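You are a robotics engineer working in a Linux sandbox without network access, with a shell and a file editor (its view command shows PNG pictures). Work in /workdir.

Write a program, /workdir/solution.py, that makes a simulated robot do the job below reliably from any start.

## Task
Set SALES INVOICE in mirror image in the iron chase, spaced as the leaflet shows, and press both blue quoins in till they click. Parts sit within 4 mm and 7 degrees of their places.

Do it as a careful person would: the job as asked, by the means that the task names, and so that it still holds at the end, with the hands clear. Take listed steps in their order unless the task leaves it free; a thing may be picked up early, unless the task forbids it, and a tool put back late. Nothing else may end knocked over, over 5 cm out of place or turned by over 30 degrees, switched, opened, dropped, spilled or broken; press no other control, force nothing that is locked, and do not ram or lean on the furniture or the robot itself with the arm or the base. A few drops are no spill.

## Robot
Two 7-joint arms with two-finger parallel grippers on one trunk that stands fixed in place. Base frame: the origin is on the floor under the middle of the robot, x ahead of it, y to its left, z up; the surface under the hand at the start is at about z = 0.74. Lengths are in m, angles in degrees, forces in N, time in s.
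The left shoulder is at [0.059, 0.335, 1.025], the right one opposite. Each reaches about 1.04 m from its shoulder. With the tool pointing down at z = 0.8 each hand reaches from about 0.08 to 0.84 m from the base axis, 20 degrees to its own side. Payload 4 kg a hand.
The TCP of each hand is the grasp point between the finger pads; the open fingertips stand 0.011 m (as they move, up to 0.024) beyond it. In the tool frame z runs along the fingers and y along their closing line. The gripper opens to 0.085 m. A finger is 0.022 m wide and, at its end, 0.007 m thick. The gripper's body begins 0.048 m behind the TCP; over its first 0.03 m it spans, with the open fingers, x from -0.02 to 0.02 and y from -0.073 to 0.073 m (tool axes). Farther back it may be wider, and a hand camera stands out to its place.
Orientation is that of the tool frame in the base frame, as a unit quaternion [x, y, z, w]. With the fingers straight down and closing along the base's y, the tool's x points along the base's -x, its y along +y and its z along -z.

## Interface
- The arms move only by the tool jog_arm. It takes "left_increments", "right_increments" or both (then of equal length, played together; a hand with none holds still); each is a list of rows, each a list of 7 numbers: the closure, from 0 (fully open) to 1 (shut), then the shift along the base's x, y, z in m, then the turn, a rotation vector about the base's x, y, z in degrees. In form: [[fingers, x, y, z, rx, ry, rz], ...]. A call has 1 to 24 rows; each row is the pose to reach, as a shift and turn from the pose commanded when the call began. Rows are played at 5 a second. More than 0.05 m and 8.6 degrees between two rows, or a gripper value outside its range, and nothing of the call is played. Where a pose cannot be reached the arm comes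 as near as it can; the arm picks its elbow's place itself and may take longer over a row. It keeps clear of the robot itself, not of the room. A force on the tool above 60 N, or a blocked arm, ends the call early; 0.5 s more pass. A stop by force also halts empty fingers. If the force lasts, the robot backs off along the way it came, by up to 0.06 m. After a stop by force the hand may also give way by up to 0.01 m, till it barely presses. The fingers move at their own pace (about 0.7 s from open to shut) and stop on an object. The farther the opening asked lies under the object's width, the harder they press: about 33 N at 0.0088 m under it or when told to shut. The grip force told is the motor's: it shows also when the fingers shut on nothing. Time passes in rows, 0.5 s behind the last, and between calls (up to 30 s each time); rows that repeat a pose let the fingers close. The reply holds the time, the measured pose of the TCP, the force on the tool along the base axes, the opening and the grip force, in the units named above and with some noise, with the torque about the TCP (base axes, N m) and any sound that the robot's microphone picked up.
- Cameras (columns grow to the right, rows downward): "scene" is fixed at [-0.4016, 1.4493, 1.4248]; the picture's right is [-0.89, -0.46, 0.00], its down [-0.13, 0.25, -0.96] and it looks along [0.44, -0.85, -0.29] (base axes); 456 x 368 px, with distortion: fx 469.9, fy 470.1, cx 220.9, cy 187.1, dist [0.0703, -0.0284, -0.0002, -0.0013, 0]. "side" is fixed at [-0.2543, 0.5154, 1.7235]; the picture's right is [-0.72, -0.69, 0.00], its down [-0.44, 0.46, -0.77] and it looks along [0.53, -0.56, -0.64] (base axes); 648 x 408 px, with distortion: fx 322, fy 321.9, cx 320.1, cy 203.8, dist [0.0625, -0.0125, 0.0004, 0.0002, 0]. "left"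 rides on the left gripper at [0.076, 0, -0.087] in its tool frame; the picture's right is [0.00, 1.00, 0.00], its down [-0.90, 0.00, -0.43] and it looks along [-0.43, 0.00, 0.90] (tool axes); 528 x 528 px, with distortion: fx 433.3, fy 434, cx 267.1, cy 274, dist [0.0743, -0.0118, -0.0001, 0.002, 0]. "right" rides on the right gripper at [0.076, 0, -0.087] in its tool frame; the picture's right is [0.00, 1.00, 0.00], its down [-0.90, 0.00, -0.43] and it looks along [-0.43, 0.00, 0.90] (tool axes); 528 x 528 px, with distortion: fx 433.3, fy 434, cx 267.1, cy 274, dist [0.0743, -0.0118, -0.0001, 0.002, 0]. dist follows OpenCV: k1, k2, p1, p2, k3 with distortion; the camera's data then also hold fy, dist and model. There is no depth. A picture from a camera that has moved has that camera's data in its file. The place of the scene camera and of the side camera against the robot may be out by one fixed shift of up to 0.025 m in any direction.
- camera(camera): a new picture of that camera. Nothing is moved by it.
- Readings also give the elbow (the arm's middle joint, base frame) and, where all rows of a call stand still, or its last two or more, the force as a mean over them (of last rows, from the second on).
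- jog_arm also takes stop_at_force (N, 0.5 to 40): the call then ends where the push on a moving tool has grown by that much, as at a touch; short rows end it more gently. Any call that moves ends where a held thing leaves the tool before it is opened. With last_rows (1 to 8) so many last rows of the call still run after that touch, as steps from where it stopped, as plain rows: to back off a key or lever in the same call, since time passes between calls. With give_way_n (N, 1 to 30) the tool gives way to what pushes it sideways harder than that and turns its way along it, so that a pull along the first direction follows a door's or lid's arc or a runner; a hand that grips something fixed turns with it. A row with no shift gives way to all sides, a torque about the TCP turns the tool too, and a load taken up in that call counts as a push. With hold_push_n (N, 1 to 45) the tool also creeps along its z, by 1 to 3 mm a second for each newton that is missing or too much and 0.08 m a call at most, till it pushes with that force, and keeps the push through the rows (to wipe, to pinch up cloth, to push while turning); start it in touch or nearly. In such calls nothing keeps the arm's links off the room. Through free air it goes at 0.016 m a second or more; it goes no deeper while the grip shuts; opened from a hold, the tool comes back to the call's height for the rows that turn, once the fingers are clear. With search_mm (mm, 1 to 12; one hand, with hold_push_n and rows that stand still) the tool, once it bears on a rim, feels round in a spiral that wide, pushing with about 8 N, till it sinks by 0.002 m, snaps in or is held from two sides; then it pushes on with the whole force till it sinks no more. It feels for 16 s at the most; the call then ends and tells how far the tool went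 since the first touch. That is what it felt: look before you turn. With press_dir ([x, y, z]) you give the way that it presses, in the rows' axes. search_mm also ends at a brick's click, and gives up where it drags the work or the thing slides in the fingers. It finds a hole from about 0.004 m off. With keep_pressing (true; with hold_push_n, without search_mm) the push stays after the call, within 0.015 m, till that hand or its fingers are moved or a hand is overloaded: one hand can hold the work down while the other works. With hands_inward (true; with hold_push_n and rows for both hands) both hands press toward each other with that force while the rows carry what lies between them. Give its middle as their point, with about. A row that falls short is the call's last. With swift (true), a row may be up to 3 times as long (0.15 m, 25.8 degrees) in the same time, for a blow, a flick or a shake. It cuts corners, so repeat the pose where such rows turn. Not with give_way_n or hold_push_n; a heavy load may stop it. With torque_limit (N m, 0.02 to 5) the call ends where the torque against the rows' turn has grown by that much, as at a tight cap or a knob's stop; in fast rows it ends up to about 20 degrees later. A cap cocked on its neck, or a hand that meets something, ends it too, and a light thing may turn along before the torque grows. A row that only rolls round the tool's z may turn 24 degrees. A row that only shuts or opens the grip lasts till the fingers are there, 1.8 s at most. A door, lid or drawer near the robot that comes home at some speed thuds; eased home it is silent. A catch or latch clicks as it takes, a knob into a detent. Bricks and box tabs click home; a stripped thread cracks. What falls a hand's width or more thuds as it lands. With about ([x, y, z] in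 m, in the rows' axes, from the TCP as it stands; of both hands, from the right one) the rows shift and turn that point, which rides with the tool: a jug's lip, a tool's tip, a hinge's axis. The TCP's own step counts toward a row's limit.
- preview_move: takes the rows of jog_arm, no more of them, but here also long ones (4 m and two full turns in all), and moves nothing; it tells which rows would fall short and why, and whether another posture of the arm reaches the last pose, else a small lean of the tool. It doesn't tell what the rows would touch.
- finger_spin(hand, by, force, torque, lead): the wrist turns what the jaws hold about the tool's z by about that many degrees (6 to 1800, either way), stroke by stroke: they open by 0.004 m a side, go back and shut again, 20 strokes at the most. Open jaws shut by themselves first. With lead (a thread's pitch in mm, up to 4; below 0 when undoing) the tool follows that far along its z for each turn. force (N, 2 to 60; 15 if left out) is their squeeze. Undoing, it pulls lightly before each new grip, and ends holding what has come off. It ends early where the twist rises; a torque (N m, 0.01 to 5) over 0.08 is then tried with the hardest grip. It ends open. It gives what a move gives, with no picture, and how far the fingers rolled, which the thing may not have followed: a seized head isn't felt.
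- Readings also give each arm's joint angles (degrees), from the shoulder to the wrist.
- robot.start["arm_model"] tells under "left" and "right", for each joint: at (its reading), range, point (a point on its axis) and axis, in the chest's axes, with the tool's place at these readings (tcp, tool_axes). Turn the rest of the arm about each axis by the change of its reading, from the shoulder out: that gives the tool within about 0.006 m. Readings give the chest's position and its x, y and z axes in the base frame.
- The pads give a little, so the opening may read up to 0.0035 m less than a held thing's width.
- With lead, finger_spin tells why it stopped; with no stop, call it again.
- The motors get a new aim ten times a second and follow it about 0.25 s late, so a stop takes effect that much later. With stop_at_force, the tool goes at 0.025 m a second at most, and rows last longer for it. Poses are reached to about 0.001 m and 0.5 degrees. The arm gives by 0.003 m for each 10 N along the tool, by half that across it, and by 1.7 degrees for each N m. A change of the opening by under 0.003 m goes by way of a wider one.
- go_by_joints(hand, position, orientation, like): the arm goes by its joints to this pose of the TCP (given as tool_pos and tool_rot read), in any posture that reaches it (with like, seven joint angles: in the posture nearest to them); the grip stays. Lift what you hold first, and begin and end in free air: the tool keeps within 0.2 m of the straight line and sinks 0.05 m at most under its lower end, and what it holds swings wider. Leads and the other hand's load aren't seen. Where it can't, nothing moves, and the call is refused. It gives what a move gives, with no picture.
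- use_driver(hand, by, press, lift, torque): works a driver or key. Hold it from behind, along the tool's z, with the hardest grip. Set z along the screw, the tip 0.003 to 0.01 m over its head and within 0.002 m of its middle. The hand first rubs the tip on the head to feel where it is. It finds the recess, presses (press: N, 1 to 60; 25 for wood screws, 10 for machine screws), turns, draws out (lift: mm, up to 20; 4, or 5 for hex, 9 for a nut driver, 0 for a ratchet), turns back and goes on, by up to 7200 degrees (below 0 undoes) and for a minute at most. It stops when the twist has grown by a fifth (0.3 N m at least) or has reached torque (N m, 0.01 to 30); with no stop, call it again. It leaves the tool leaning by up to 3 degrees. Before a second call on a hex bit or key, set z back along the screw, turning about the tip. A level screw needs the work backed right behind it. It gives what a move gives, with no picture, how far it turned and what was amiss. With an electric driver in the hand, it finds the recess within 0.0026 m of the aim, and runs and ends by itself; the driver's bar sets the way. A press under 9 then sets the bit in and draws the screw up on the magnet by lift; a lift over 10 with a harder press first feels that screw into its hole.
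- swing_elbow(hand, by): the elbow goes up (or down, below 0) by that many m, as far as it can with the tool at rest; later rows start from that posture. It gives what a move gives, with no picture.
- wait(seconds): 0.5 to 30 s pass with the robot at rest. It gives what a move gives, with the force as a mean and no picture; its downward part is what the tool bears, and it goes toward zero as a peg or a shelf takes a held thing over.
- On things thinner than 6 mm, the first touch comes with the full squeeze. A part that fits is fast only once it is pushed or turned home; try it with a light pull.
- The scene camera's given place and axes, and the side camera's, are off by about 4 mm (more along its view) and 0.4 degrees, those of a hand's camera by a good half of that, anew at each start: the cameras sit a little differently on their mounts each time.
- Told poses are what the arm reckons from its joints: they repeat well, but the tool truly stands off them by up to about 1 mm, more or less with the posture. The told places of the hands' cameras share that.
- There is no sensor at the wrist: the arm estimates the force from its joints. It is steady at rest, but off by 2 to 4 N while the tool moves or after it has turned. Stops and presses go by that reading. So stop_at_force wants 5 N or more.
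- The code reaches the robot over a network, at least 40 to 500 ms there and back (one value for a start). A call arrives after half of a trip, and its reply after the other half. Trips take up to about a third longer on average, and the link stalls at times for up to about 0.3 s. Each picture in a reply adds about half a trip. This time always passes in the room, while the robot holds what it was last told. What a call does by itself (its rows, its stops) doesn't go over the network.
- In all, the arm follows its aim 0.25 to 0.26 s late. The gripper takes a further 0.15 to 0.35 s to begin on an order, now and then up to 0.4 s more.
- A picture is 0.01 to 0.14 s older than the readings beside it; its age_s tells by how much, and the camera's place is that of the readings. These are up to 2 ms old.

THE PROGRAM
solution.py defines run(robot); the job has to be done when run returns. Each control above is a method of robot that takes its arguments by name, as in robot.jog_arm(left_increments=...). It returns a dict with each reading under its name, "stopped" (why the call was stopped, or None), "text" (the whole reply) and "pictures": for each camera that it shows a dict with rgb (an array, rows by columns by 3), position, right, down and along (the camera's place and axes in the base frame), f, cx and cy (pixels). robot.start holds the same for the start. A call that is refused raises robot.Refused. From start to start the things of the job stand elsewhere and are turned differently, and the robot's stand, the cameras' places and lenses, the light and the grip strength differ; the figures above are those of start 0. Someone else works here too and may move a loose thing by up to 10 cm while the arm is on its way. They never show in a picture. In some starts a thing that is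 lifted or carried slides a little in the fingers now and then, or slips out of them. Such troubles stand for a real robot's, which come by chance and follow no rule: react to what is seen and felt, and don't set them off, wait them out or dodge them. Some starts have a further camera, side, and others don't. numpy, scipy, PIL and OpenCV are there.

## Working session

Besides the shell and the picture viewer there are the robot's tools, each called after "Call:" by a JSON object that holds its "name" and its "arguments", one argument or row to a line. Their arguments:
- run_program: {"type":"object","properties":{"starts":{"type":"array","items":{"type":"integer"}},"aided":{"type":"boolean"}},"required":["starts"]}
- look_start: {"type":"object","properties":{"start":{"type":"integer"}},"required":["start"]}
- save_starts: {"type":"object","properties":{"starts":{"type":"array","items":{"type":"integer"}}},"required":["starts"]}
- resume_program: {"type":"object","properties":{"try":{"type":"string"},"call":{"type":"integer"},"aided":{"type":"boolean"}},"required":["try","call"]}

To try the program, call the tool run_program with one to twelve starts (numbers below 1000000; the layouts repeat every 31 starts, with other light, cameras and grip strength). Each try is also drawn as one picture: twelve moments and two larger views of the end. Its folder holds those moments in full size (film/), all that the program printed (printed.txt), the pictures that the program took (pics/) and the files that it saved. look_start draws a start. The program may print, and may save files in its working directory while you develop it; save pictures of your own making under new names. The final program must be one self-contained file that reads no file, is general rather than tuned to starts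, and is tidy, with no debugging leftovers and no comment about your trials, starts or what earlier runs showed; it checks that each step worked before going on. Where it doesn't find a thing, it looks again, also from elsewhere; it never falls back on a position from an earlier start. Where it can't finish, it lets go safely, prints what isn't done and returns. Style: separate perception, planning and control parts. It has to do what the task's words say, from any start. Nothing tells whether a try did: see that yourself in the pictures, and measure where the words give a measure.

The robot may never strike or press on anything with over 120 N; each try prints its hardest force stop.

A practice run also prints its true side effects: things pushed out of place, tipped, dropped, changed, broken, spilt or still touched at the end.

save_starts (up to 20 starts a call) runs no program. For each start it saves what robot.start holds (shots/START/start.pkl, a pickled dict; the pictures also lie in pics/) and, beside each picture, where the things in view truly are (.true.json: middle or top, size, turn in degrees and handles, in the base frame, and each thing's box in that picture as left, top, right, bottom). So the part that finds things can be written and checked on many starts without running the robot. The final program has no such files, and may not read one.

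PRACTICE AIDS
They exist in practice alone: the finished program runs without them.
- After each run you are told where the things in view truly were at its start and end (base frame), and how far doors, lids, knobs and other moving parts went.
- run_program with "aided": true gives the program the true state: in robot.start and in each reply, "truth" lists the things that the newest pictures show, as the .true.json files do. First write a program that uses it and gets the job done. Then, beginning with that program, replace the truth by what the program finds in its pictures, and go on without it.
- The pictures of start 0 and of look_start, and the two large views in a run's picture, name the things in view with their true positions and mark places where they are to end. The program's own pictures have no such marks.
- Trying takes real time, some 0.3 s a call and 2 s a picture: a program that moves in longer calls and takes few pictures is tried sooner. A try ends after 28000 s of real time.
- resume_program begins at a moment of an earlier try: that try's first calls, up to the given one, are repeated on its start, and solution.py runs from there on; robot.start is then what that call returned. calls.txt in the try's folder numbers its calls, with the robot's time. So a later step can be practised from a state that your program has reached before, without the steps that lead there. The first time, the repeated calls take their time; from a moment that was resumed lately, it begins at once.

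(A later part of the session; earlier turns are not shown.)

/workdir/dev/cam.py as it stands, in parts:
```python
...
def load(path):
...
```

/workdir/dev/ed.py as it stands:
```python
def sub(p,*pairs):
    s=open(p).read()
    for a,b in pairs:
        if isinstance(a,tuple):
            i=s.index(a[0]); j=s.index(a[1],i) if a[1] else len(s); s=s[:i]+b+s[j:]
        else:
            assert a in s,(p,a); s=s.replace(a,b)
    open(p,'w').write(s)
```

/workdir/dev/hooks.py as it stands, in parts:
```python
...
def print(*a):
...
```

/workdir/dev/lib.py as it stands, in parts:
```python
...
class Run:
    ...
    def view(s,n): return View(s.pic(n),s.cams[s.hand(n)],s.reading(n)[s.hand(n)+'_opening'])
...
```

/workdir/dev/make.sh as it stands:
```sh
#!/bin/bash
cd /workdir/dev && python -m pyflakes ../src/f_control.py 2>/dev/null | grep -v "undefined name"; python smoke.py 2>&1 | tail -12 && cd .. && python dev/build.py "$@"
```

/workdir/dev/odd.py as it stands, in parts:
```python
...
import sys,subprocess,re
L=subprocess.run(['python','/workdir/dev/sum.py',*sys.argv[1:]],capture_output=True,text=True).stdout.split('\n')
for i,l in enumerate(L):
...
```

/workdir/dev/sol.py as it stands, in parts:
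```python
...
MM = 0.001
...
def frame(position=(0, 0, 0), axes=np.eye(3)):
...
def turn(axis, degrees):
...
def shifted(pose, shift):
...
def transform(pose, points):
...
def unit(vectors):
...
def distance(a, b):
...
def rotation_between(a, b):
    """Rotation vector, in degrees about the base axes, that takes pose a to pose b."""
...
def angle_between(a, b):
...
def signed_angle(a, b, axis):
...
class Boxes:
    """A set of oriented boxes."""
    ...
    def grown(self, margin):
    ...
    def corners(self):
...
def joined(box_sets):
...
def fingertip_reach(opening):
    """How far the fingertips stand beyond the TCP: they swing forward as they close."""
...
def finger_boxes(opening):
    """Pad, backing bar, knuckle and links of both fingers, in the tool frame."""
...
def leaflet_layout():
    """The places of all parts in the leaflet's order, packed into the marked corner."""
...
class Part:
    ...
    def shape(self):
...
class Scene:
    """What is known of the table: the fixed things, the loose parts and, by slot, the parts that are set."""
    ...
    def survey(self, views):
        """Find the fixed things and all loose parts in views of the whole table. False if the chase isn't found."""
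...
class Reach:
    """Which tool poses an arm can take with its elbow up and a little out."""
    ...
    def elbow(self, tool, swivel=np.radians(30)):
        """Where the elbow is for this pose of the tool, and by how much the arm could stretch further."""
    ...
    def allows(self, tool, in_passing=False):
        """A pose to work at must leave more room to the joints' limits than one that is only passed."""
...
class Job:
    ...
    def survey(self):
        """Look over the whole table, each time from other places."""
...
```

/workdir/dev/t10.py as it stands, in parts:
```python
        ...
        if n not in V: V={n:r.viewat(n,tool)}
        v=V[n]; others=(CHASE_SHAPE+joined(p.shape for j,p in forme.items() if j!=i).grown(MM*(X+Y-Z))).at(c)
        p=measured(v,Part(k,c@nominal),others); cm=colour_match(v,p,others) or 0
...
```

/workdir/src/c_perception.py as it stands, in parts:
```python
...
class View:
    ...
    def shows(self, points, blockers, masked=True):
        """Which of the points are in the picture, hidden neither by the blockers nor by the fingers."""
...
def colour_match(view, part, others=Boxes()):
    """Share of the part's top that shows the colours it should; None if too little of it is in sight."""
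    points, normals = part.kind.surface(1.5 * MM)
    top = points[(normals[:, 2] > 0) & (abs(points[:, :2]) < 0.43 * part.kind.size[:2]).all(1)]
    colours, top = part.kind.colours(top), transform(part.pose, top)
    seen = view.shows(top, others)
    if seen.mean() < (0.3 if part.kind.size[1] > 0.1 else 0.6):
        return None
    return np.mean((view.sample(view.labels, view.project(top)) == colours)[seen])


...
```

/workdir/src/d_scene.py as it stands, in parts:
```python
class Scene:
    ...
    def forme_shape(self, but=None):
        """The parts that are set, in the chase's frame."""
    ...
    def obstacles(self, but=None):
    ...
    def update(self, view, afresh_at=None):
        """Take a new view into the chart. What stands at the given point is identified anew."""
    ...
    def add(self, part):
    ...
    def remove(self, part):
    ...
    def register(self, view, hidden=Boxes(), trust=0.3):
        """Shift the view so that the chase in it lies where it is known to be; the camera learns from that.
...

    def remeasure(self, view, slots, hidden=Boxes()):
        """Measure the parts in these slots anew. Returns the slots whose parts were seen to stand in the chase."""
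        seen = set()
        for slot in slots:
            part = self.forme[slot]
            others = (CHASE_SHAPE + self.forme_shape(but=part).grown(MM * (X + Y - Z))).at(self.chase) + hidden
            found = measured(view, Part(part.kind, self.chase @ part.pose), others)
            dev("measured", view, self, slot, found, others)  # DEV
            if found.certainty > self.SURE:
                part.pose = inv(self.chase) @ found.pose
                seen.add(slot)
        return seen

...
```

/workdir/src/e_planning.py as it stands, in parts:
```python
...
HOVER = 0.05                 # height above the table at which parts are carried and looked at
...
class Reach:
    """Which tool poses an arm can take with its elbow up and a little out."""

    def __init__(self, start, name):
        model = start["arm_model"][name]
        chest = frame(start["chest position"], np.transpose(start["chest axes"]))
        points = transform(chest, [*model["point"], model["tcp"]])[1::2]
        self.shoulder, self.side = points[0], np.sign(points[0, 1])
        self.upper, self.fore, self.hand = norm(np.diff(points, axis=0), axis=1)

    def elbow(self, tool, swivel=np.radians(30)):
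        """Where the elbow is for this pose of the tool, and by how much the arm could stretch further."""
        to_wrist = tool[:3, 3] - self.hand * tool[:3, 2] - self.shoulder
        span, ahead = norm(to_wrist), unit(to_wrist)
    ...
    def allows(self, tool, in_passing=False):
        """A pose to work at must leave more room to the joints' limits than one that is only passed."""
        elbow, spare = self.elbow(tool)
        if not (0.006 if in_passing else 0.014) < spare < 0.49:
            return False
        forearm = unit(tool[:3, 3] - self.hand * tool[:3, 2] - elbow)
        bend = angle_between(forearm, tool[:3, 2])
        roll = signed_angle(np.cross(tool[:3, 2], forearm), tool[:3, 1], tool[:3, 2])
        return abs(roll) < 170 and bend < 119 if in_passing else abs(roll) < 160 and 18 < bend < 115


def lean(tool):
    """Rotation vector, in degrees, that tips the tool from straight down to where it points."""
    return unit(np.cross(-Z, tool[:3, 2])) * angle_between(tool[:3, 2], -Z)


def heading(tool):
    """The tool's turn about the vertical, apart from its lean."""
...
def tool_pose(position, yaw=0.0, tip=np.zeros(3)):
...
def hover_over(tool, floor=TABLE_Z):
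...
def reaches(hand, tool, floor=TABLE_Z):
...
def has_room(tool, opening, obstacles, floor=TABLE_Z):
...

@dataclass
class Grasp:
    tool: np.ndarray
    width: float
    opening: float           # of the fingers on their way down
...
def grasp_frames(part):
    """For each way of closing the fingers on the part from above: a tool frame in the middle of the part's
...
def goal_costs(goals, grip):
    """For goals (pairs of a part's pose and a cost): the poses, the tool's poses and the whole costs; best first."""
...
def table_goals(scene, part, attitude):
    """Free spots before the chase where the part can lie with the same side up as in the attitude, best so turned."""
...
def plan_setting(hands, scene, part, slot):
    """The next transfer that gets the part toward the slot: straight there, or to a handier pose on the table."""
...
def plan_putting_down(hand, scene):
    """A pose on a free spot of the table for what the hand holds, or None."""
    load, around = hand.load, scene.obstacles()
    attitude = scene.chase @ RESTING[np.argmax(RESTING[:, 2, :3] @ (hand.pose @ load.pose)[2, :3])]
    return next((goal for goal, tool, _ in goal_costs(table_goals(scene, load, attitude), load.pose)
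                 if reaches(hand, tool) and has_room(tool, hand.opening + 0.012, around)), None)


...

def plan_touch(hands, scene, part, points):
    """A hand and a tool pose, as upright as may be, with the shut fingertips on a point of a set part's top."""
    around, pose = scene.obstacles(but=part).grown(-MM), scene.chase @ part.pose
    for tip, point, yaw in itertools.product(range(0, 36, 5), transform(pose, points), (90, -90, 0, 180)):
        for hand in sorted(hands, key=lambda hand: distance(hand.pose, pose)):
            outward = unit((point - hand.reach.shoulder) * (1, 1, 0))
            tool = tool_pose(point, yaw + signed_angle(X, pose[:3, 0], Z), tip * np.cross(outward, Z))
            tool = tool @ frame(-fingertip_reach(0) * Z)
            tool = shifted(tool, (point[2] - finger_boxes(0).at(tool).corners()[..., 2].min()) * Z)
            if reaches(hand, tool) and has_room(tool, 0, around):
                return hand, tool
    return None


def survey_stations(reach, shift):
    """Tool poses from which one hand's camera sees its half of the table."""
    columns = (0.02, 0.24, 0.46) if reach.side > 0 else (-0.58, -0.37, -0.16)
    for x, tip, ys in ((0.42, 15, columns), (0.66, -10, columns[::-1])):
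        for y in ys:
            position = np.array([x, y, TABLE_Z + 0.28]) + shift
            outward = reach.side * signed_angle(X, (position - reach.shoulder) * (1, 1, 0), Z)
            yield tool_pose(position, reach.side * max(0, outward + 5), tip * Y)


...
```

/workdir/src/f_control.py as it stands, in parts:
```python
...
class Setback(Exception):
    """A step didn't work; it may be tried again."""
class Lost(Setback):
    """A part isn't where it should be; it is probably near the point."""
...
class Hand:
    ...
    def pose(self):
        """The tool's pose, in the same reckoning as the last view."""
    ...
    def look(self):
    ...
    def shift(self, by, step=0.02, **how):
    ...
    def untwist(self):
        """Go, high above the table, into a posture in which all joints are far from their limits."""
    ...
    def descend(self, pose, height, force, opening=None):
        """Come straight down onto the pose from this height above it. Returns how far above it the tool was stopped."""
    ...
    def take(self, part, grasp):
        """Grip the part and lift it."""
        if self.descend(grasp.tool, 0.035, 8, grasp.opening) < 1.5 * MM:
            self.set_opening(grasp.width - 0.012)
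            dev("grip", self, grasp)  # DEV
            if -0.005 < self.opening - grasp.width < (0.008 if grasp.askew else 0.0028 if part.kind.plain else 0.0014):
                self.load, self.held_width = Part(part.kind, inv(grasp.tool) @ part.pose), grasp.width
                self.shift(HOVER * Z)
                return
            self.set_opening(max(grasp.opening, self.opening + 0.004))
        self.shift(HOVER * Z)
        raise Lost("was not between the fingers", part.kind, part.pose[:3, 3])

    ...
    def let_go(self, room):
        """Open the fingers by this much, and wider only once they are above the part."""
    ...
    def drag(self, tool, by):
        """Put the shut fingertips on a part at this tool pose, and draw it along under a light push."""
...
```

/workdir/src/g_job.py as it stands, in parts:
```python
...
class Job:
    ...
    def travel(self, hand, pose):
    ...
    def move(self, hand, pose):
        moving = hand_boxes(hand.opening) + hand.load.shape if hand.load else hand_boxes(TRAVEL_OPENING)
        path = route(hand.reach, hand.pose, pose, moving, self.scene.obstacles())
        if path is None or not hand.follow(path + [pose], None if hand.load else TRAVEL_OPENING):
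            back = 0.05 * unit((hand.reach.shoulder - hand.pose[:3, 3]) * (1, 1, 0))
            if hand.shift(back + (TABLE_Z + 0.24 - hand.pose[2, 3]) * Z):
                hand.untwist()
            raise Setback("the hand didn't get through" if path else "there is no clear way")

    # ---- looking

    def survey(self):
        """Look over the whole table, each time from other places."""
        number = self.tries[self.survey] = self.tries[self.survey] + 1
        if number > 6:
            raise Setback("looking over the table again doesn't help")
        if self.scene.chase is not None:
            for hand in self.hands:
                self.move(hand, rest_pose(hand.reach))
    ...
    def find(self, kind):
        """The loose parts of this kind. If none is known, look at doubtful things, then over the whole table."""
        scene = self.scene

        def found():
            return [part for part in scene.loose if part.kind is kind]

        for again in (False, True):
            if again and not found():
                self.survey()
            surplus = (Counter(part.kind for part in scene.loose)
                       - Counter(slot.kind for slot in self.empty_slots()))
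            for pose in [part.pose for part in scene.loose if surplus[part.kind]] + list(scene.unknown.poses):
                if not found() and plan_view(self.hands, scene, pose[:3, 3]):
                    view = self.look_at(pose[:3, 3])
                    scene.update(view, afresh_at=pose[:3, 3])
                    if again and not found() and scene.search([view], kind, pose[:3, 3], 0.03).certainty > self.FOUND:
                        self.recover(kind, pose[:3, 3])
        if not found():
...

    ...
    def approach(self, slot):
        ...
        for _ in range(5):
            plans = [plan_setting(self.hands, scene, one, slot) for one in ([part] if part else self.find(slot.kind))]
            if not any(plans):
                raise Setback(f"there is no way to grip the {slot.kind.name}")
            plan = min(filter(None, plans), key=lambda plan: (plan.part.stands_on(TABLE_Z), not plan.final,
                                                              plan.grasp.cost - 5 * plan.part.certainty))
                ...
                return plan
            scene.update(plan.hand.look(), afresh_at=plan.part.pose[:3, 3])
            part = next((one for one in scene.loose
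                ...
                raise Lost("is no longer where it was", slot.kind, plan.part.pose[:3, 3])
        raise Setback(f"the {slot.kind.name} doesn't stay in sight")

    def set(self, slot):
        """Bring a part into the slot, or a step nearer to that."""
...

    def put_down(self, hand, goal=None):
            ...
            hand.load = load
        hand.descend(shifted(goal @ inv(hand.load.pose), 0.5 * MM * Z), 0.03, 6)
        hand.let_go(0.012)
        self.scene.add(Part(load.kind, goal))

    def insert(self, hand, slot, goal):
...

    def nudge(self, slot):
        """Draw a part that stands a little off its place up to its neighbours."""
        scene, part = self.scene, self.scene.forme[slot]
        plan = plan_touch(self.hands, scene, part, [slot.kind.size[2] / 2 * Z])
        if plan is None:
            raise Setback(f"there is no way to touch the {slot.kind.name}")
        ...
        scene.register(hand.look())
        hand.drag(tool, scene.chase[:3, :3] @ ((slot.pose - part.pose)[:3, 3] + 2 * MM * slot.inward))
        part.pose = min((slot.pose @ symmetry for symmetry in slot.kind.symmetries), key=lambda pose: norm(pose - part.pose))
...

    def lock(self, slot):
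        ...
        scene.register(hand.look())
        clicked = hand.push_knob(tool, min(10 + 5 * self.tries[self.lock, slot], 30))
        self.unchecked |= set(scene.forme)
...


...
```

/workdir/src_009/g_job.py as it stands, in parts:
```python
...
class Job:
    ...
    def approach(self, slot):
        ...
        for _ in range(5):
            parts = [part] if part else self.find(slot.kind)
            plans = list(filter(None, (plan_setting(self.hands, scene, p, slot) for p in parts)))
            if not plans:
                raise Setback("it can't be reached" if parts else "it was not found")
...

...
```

Call:
{"name": "resume_program", "arguments": {
  "try": "013_start8",
  "call": 271,
  "aided": true
}}

```text
start 8: the program ran to its end; ended at 551 s after 29 calls; force stops 0; side effects: none; picture: runs/014_start8/film.png
truly, at the start (base frame, m): letter s block middle [0.693, 0.44, 0.752], turned -176.0 degrees; letter a block middle [0.631, 0.324, 0.752], turned 79.0 degrees; letter l block middle [0.664, 0.27, 0.752], turned 10.0 degrees; letter e block middle [0.709, 0.203, 0.752], turned -13.0 degrees; letter s block middle [0.425, 0.446, 0.752], turned 20.0 degrees; letter i block middle [0.408, 0.079, 0.752], turned -8.0 degrees; letter n block middle [0.746, 0.328, 0.752], turned 53.0 degrees; letter v block middle [0.492, 0.323, 0.752], turned 122.0 degrees; letter o block middle [0.686, 0.388, 0.752], turned -111.0 degrees; letter i block middle [0.771, 0.127, 0.752], turned -38.0 degrees; letter c block middle [0.652, 0.191, 0.752], turned 48.0 degrees; letter e block middle [0.788, 0.072, 0.752], turned 107.0 degrees; lead spacer middle [0.717, -0.268, 0.749], turned -171.0 degrees; lead spacer middle [0.421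, -0.13, 0.749], turned 145.0 degrees; long spacing stick middle [0.782, -0.099, 0.749], turned -80.0 degrees; long spacing stick middle [0.63, -0.333, 0.749], turned -114.0 degrees
truly, at the end (base frame, m): letter s block middle [0.682, 0.033, 0.764], turned -90.0 degrees; letter a block middle [0.682, -0.03, 0.764], turned -90.0 degrees; letter l block middle [0.682, -0.007, 0.764], turned -90.0 degrees; letter e block middle [0.682, 0.012, 0.764], turned -90.0 degrees; letter s block middle [0.682, -0.055, 0.764], turned -90.0 degrees; letter i block middle [0.499, -0.029, 0.752], turned -89.0 degrees; letter n block middle [0.746, 0.328, 0.752], turned 53.0 degrees; letter v block middle [0.492, 0.323, 0.752], turned 122.0 degrees; letter o block middle [0.686, 0.388, 0.752], turned -111.0 degrees; letter i block middle [0.771, 0.127, 0.752], turned -38.0 degrees; letter c block middle [0.635, 0.031, 0.764], turned -90.0 degrees; letter e block middle [0.635, 0.053, 0.764], turned -90.0 degrees; lead spacer middle [0.682, -0.076, 0.761], turned 90.0 degrees; lead spacer middle [0.682, 0.053, 0.761], turned -90.0 degrees; long spacing stick middle [0.782, -0.099, 0.749], turned -80.0 degrees; long spacing stick middle [0.707, -0.013, 0.761], turned 90.0 degrees
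```

View /workdir/runs/014_start8/strip.png

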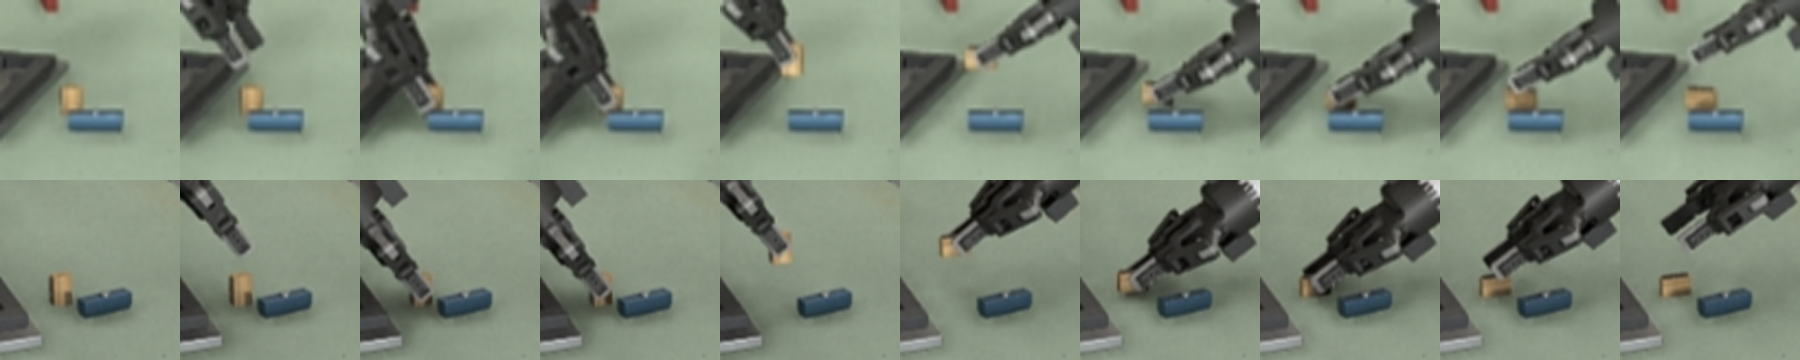

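```bash
cd /workdir && cat > /tmp/e1.py <<'EOF'
import sys; sys.path.insert(0,'/workdir/dev')
from ed import sub
sub('src/e_planning.py',
('''    """Which tool poses an arm can take with its elbow up and a little out."""
''','''    """Which tool poses an arm can take with its elbow up and a little out.

    `failures` are poses at which a step went wrong; after two of them, the neighbourhood is avoided.
    """
'''),
('''norm(np.diff(points, axis=0), axis=1)
''','''norm(np.diff(points, axis=0), axis=1)
        self.failures = []
'''),
(('        bend = angle_between(forearm','def lean('),'''        bend, hinge = angle_between(forearm, tool[:3, 2]), np.cross(tool[:3, 2], forearm)
        roll = signed_angle(hinge, tool[:3, 1], tool[:3, 2])
        if abs(signed_angle(np.cross(forearm, elbow - self.shoulder), hinge, forearm)) > 125:
            return False
        if in_passing:
            return abs(roll) < 170 and 10 < bend < 119
        failed = sum(distance(tool, pose) < 0.02 and norm(rotation_between(tool, pose)) < 12 for pose in self.failures)
        return abs(roll) < 160 and 18 < bend < 113 and failed < 2


'''),
(('''    attitude = scene.chase @ RESTING[np.argmax''','''

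@dataclass
class Insertion'''),'''    attitudes = scene.chase @ RESTING[np.argsort(-RESTING[:, 2, :3] @ (hand.pose @ load.pose)[2, :3])]
    return next((goal for attitude in attitudes
                 for goal, tool, _ in goal_costs(table_goals(scene, load, attitude), load.pose)
                 if reaches(hand, tool) and has_room(tool, hand.opening + 0.012, around)), None)
'''),
(('def plan_touch','def survey_stations'),'''def plan_touch(hands, part, around):
    """A hand and a tool pose, as upright as may be, with the shut fingertips on the middle of the part's top."""
    above = part.pose[:3, 3] + Z
    point = above - part.shape.hit(above, -Z[None])[0] * Z
    square = heading(next(grasp_frames(part))[0])
    for tip, yaw in itertools.product(range(0, 61, 5), (90, -90, 0, 180)):
        for hand in sorted(hands, key=lambda hand: distance(hand.pose, part.pose)):
            outward = unit((point - hand.reach.shoulder) * (1, 1, 0))
            tool = tool_pose(point, square + yaw, tip * np.cross(outward, Z)) @ frame(-fingertip_reach(0) * Z)
            tool = shifted(tool, (point[2] - finger_boxes(0).at(tool).corners()[..., 2].min()) * Z)
            if reaches(hand, tool) and has_room(tool, 0, around.grown(-MM)):
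                return hand, tool
    return None


def plan_freeing(scene, part):
    """A shift that gives a part that can't be gripped more room, and brings it nearer to the robot."""
    around = scene.obstacles(but=part)
    beside = around[around.corners()[..., 2].max(1) > part.shape.corners()[..., 2].min() + 3 * MM]
    return max((0.025 * turn(Z, yaw)[:3, 0] for yaw in range(0, 360, 15)),
               key=lambda by: sum(part.shape.at(frame(share * by)).gap(beside) for share in (0.3, 0.6, 1)) - by[0] / 3)


'''))
sub('src/f_control.py',
('''        self.shift(HOVER * Z)
        raise Lost("was not''','''        self.reach.failures.append(grasp.tool)
        self.shift(HOVER * Z)
        raise Lost("was not'''))
sub('src/d_scene.py',
(('            others = (CHASE_SHAPE + self.forme_shape(but=part)','            found = measured'),'''            neighbours = self.forme_shape(but=part)
            dark_gaps = neighbours.grown(1.5 * MM).at(frame(-8 * MM * Z))
            others = (CHASE_SHAPE + neighbours.grown(-0.5 * MM) + dark_gaps).at(self.chase)
'''),
('def remeasure(self, view, slots, hidden=Boxes()):','def remeasure(self, view, slots):'))
sub('dev/t10.py',('others=(CHASE_SHAPE+joined(p.shape for j,p in forme.items() if j!=i).grown(MM*(X+Y-Z))).at(c)','nb=joined(p.shape for j,p in forme.items() if j!=i); others=(CHASE_SHAPE+nb.grown(-0.5*MM)+nb.grown(1.5*MM).at(frame(-8*MM*Z))).at(c)'))
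sub('src/g_job.py',
(('            back = 0.05 * unit','            raise Setback("the hand didn'),'''            hand.reach.failures.append(pose)
            back = 0.05 * unit((hand.reach.shoulder - hand.pose[:3, 3]) * (1, 1, 0))
            hand.shift(back + (TABLE_Z + 0.24 - hand.pose[2, 3]) * Z)
            if hand.pose[2, 3] > TABLE_Z + 0.17:
                hand.untwist()
'''),
(('            if not any(plans):','            plan = min(filter'),'''            if not any(plans):
                self.free(parts[0])
'''),
('''            plans = [plan_setting(self.hands, scene, one, slot) for one in ([part] if part else self.find(slot.kind))]
''','''            parts = [part] if part else self.find(slot.kind)
            plans = [plan_setting(self.hands, scene, one, slot) for one in parts]
'''),
(('            scene.update(plan.hand.look()','        raise Setback(f"the {slot.kind.name} doesn\'t stay'),'''            known = list(scene.loose)
            scene.update(plan.hand.look(), afresh_at=plan.part.pose[:3, 3])
            fresh = [one for one in scene.loose
                     if one not in known and (one.kind is slot.kind or distance(one.pose, plan.part.pose) < 0.02)]
            if not fresh:
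                raise Lost("is no longer where it was", slot.kind, plan.part.pose[:3, 3])
            part = next((one for one in fresh
                         if one.kind is slot.kind and distance(one.pose, plan.part.pose) < 0.02), None)
'''),
('''    def set(self, slot):''','''    def free(self, part):
        """Draw a part that can't be gripped away from what hems it in; it then has to be looked for again."""
        by = plan_freeing(self.scene, part)
        hand, tool = self.reach_for(part, self.scene.obstacles(but=part))
        self.scene.remove(part)
        hand.drag(tool, by)
        raise Lost("had to be drawn free", part.kind, part.pose[:3, 3] + by)

    def set(self, slot):'''),
('''        hand.descend(shifted(goal @ inv(hand.load.pose), 0.5 * MM * Z), 0.03, 6)
        hand.let_go(0.012)
        self.scene.add(Part(load.kind, goal))
''','''        tool = shifted(goal @ inv(hand.load.pose), 0.5 * MM * Z)
        arrived = hand.descend(tool, 0.03, 6) < 6 * MM
        if not arrived and "force" not in str(hand.reply["stopped"]):
            hand.reach.failures.append(tool)
            hand.shift(0.02 * Z)
            raise Setback(f"the {load.kind.name} didn't get down to the table")
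        hand.let_go(0.012)
        if not arrived:
            raise Lost("touched down early", load.kind, goal[:3, 3])
        self.scene.add(Part(load.kind, goal))
'''),
(('    def nudge(self, slot):','        hand.drag(tool, scene.chase'),'''    def nudge(self, slot):
        """Draw a part that stands a little off its place up to its neighbours."""
        scene, part = self.scene, self.scene.forme[slot]
        hand, tool = self.reach_for(Part(part.kind, scene.chase @ part.pose), scene.obstacles(but=part))
'''),
(('''        scene = self.scene
        plan = plan_touch''','        clicked ='),'''        scene, part = self.scene, self.scene.forme[slot]
        hand, tool = self.reach_for(Part(part.kind, scene.chase @ part.pose), scene.obstacles(but=part))
'''),
('''    # ---- looking
''','''    def reach_for(self, part, around):
        """Bring a hand over a part that its fingertips are to touch. Returns the hand and the tool's pose for that."""
        plan = plan_touch(self.hands, part, around)
        if plan is None:
            raise Setback(f"there is no way to touch the {part.kind.name}")
        hand, tool = plan
        self.travel(hand, hover_over(tool))
        self.scene.register(hand.look())
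        return plan

    # ---- looking
'''))
EOF
python /tmp/e1.py && cd dev && python t10.py 010_start0 010_start1 010_start2 010_start12 2>&1
```

```text
BAD ['010_start0', 478, 11] [0.66 0.71] [-0.2  2.5] [-2.  -0.5]
BAD ['010_start1', 282, 12] [0.76 0.8 ] [ 2.8 -0.9] [0.8 0.4]
BAD ['010_start1', 282, 14] [0.59 0.98] [ 1.9 -0.3] [1.5 0.1]
BAD ['010_start1', 365, 1] [0.98 1.  ] [-0.2  2.2] [-1.2 -0. ]
BAD ['010_start1', 365, 11] [0.69 0.74] [-0.1  2.2] [-1.7 -0.5]
BAD ['010_start2', 231, 11] [0.53 0.74] [-0.3  1.8] [-0.2 -3.6]
BAD ['010_start2', 317, 11] [0.74 0.85] [ 2.  -0.6] [0.2 0.7]
BAD ['010_start12', 54, 0] [0.89 1.  ] [0.3 6.1] [ 0.2 -0.2]
BAD ['010_start12', 86, 3] [0.91 0.8 ] [-1.5 -1.6] [ 2.8 -1.8]
BAD ['010_start12', 322, 15] [0.69 0.69] [1.8 0.3] [ 1.2 -2.4]
BAD ['010_start12', 396, 0] [0.72 1.  ] [0.3 4.3] [ 0.  -0.2]
BAD ['010_start12', 469, 0] [0.76 1.  ] [3.6 0.6] [-0.3  3.1]
brass rule 35 [0.64 0.68 0.86] [0.79 1.   1.  ]
lead spacer 54 [0.31 0.76 0.93] [0. 1. 1.]
letter A 30 [0.52 0.71 0.79] [0.81 0.83 0.88]
letter C 42 [0.49 0.58 0.78] [0.   0.77 0.81]
letter E 54 [0.51 0.61 0.78] [0.76 0.79 0.85]
letter I 60 [0.53 0.6  0.69] [0.69 0.73 0.86]
letter L 35 [0.53 0.62 0.78] [0.79 0.8  0.89]
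letter N 27 [0.56 0.59 0.7 ] [0.87 0.88 0.93]
letter O 32 [0.41 0.43 0.72] [0.78 0.82 0.86]
letter S 55 [0.6  0.67 0.82] [0.7  0.79 0.83]
letter V 23 [0.63 0.64 0.73] [0.87 0.87 0.9 ]
long quoin 14 [0.89 0.93 1.  ] [0.97 0.97 0.98]
long spacing stick 63 [0.56 0.64 0.84] [1. 1. 1.]
red side stick 32 [0.4  0.53 0.79] [0.89 1.   1.  ]
short quoin 12 [0.94 0.97 0.99] [0.94 0.95 0.96]
35
```

```bash
cd /workdir && cat > /tmp/e1.py <<'EOF'
import sys; sys.path.insert(0,'/workdir/dev')
from ed import sub
sub('src/c_perception.py',
('''    if seen.mean() < (0.3 if part.kind.size[1] > 0.1 else 0.6):
''','''    ends = transform(part.pose, part.kind.size / 2 * [Z + Y, Z - Y] + [2 * MM * Y, -2 * MM * Y])
    if seen.mean() < (0.3 if part.kind.size[1] > 0.1 else 0.6) or not view.shows(ends, Boxes()).any():
'''))
EOF
python /tmp/e1.py; cd dev; cat > tmp.py <<'EOF'
from lib import *
r=Run('013_start6'); s=pickle.load(open('/workdir/shots/6/start.pkl','rb'))
for h in ('left','right'):
    R=Reach(s,h); A=[]
    for n,kw,rep in r.L['calls']:
        if n!='jog_arm' or h+'_increments' not in kw: continue
        T=frame(rep[h+'_tool_pos'],Rotation.from_quat(rep[h+'_tool_rot']).as_matrix()); row=[rep[h+'_joint angles'][4]]
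        for e in (np.array(rep[h+'_elbow']),R.elbow(T)[0]):
            f=unit(T[:3,3]-R.hand*T[:3,2]-e); row.append(signed_angle(np.cross(f,e-R.shoulder),np.cross(T[:3,2],f),f))
        A.append(row+[R.allows(T,True)])
    A=np.array(A); print(h,A[::45].round().tolist(),A[:,3].mean())
EOF
python tmp.py; cat t3.py | head -30
```

```text
left [[9.0, 10.0, 14.0, 1.0], [-12.0, -10.0, 22.0, 1.0], [58.0, 59.0, 30.0, 1.0], [58.0, 59.0, 34.0, 1.0]] 0.9527027027027027
right [[29.0, -29.0, -28.0, 1.0], [18.0, -20.0, -34.0, 1.0], [-2.0, -0.0, -30.0, 1.0], [-22.0, 20.0, -31.0, 1.0], [-43.0, 42.0, -34.0, 1.0], [14.0, -16.0, -6.0, 1.0], [32.0, -34.0, -34.0, 1.0]] 1.0
from lib import *
# offline survey + planning from the first pictures of a run
class R: pass
for name in sys.argv[1:]:
    r=Run(name); N=[k for k,c in enumerate(r.L['calls'],1) if c[0]=='camera'][:12]
    for c in r.cams.values(): c.offset=np.zeros(3)
    s=Scene(); t=time.time(); s.survey([r.view(n) for n in N]); print(name,'survey',round(time.time()-t,1),len(s.loose),len(s.unknown))
    rb=R(); rb.start=pickle.load(open(f'/workdir/shots/{int(name.split("start")[1])%31}/start.pkl','rb')); H=[Hand(rb,h) for h in('left','right')]; SL=leaflet_layout()
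    for p in s.loose:
        t=time.time(); q=plan_setting(H,s,p,next(x for x in SL if x.kind is p.kind)); t=time.time()-t
        if not q or not q.final or t>1: print('  ',p.kind.name,(p.pose[:2,3]/MM).round(),round(t,1),q and (q.hand.name,q.final,round(q.grasp.cost,1),q.grasp.askew))
    if name==sys.argv[1]:
      for k in (LETTERS['I'],LETTERS['N'],SPACER,STICK,RULE,LONG_QUOIN,SHORT_QUOIN):
        for f in (1,3,5):
            p=Part(k,table_goals(s,Part(k,np.eye(4)),turn(Z,20)@RESTING[f])[0][0]); out=[]; t=time.time()
            p.pose=max((p.pose@y for y in k.symmetries),key=lambda q:q[2,2])
            for _ in range(4):
                if p.stands_on(TABLE_Z): break
                q=plan_setting(H,s,p,next(x for x in SL if x.kind is k))
                if not q: out.append(None); break
                g=inv(q.grasp.tool)@p.pose
                ok=route(q.hand.reach,hover_over(q.grasp.tool),hover_over(q.goal@inv(g)),hand_boxes(q.grasp.width)+k.solid.at(g),s.obstacles()) is not None
                p=Part(k,q.goal); out.append((q.goal[2,:3].round().astype(int).tolist(),ok))
            print(k.name,f,out,round(time.time()-t,1))
      s.forme={x:Part(x.kind,x.pose) for x in SL}
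      print([ (lambda q:q and round(norm(lean(q[1]))))(plan_touch(H,s,p,[p.kind.size[2]/2*Z])) for p in s.forme.values()])
```

```bash
cd /workdir/dev; cat > tmp.py <<'EOF'
from lib import *
r=Run('013_start6'); s=pickle.load(open('/workdir/shots/6/start.pkl','rb'))
h='left'; R=Reach(s,h)
for i,(n,kw,rep) in enumerate(r.L['calls'],1):
    if n!='jog_arm' or h+'_increments' not in kw: continue
    T=frame(rep[h+'_tool_pos'],Rotation.from_quat(rep[h+'_tool_rot']).as_matrix())
    if not R.allows(T,True): print(i,T[:3,3],np.round(rep[h+'_joint angles']),R.elbow(T)[1])
EOF
python tmp.py; sed -i 's/plan_touch(H,s,p,\[p.kind.size\[2\]\/2\*Z\])/plan_touch(H,Part(p.kind,s.chase@p.pose),s.obstacles(but=p))/' t3.py; python t3.py 013_start3 013_start6 013_start7 013_start8 011_start9 011_start4 010_start12
```

```text
480 [ 0.6305 -0.1399  0.801 ] [  35.   77.  -22.   17.   18.   84. -131.] 0.003950232753700766
481 [ 0.6323 -0.1364  0.8002] [  35.   77.  -22.   16.   17.   84. -131.] 0.00396420120522456
482 [ 0.6344 -0.1334  0.8005] [  34.   77.  -22.   17.   17.   84. -131.] 0.004093725649214064
483 [ 0.6341 -0.1343  0.8006] [  35.   77.  -22.   16.   17.   84. -131.] 0.003774922085924226
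484 [ 0.6342 -0.1343  0.8006] [  35.   77.  -22.   16.   17.   84. -131.] 0.0036961131660181445
485 [ 0.6334 -0.135   0.815 ] [  35.   77.  -22.   15.   17.   86. -130.] 0.0021054529223670793
486 [ 0.6344 -0.135   0.8509] [  37.   78.  -21.    4.   17.   95. -129.] -0.0037496850705367457
013_start3 survey 5.1 20 4
   brass rule [ 866. -565.] 0.9 ('right', False, np.float64(13.7), True)
   long quoin [ 838. -421.] 0.6 ('right', False, np.float64(11.1), True)
   letter C [760.  90.] 0.4 ('left', False, np.float64(1.6), False)
letter I 1 [([0, 0, 1], True)] 0.2
letter I 3 [([0, 0, 1], True)] 0.2
letter I 5 [([0, 1, 0], True), ([0, 0, 1], True)] 0.5
letter N 1 [([0, 0, 1], True)] 0.3
letter N 3 [([0, 0, 1], True)] 0.2
letter N 5 [([1, 0, 0], True), ([0, 0, 1], True)] 0.5
lead spacer 1 [([0, 0, 1], True)] 0.3
lead spacer 3 [([0, 0, 1], True)] 0.2
lead spacer 5 [] 0.0
long spacing stick 1 [([0, 0, 1], True)] 0.4
long spacing stick 3 [([0, -1, 0], True), ([0, 0, 1], True)] 0.4
long spacing stick 5 [] 0.0
brass rule 1 [([0, 0, 1], True)] 0.4
brass rule 3 [([0, -1, 0], True), ([0, 0, 1], True)] 0.4
brass rule 5 [([0, 1, 0], True), ([0, 0, 1], True)] 0.5
long quoin 1 [([0, 0, 1], True)] 0.4
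long quoin 3 [([0, -1, 0], True), ([0, 0, 1], True)] 0.5
long quoin 5 [([0, 1, 0], True), ([0, 0, 1], True)] 0.4
short quoin 1 [([0, 0, 1], True)] 0.3
short quoin 3 [([0, 0, 1], True)] 0.2
short quoin 5 [([0, 1, 0], True), ([0, 0, 1], True)] 0.6
[5, 0, 0, 0, 0, 0, 0, 0, 20, 0, 0, 20, 0, 0, 0, 15, 0, 0, 0, 0]
013_start6 survey 4.8 20 0
013_start7 survey 4.6 20 0
   letter A [773. 237.] 0.4 ('left', False, np.float64(0.4), False)
013_start8 survey 4.7 20 1
   long quoin [ 896. -322.] 0.7 ('right', False, np.float64(8.0), True)
   long spacing stick [784. -98.] 0.7 ('right', False, np.float64(5.9), True)
   letter E [787.  70.] 0.4 ('left', False, np.float64(1.6), False)
011_start9 survey 4.9 20 0
   red side stick [ 864. -481.] 0.6 ('right', False, np.float64(9.4), True)
   long spacing stick [ 815. -219.] 0.7 ('right', False, np.float64(8.8), True)
   letter L [790. 117.] 0.5 ('left', False, np.float64(0.9), False)
   letter E [690. 251.] 0.5 ('left', False, np.float64(0.0), False)
   letter S [755. 273.] 0.6 ('left', False, np.float64(0.0), False)
011_start4 survey 5.0 20 0
010_start12 survey 5.4 19 1
```

```bash
cd /workdir/dev; cat > tmp.py <<'EOF'
from lib import *
r=Run('010_start12'); N=[k for k,c in enumerate(r.L['calls'],1) if c[0]=='camera'][:12]
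for c in r.cams.values(): c.offset=np.zeros(3)
s=Scene(); V=[r.view(n) for n in N]; s.survey(V); print(Counter(x.kind.name for x in leaflet_layout())-Counter(p.kind.name for p in s.loose),s.unknown.poses[:,:2,3],s.unknown.halves,s.chart.debug,sorted(round(p.certainty,2) for p in s.loose)[:5])
EOF
python tmp.py; ./make.sh 0.2
```

```text
Counter({'letter L': 1}) [[0.87493549 0.22837012]] [[0.01158148 0.02028663 0.015     ]] [np.float32(0.52), np.float32(0.54), np.float32(0.6), np.float32(0.64), np.float32(0.71), np.float32(0.45), np.float32(0.51), np.float32(0.52), np.float32(0.56)] [np.float64(0.72), np.float64(0.73), np.float64(0.75), np.float64(0.75), np.float64(0.76)]
smoke ok
1843 lines
```

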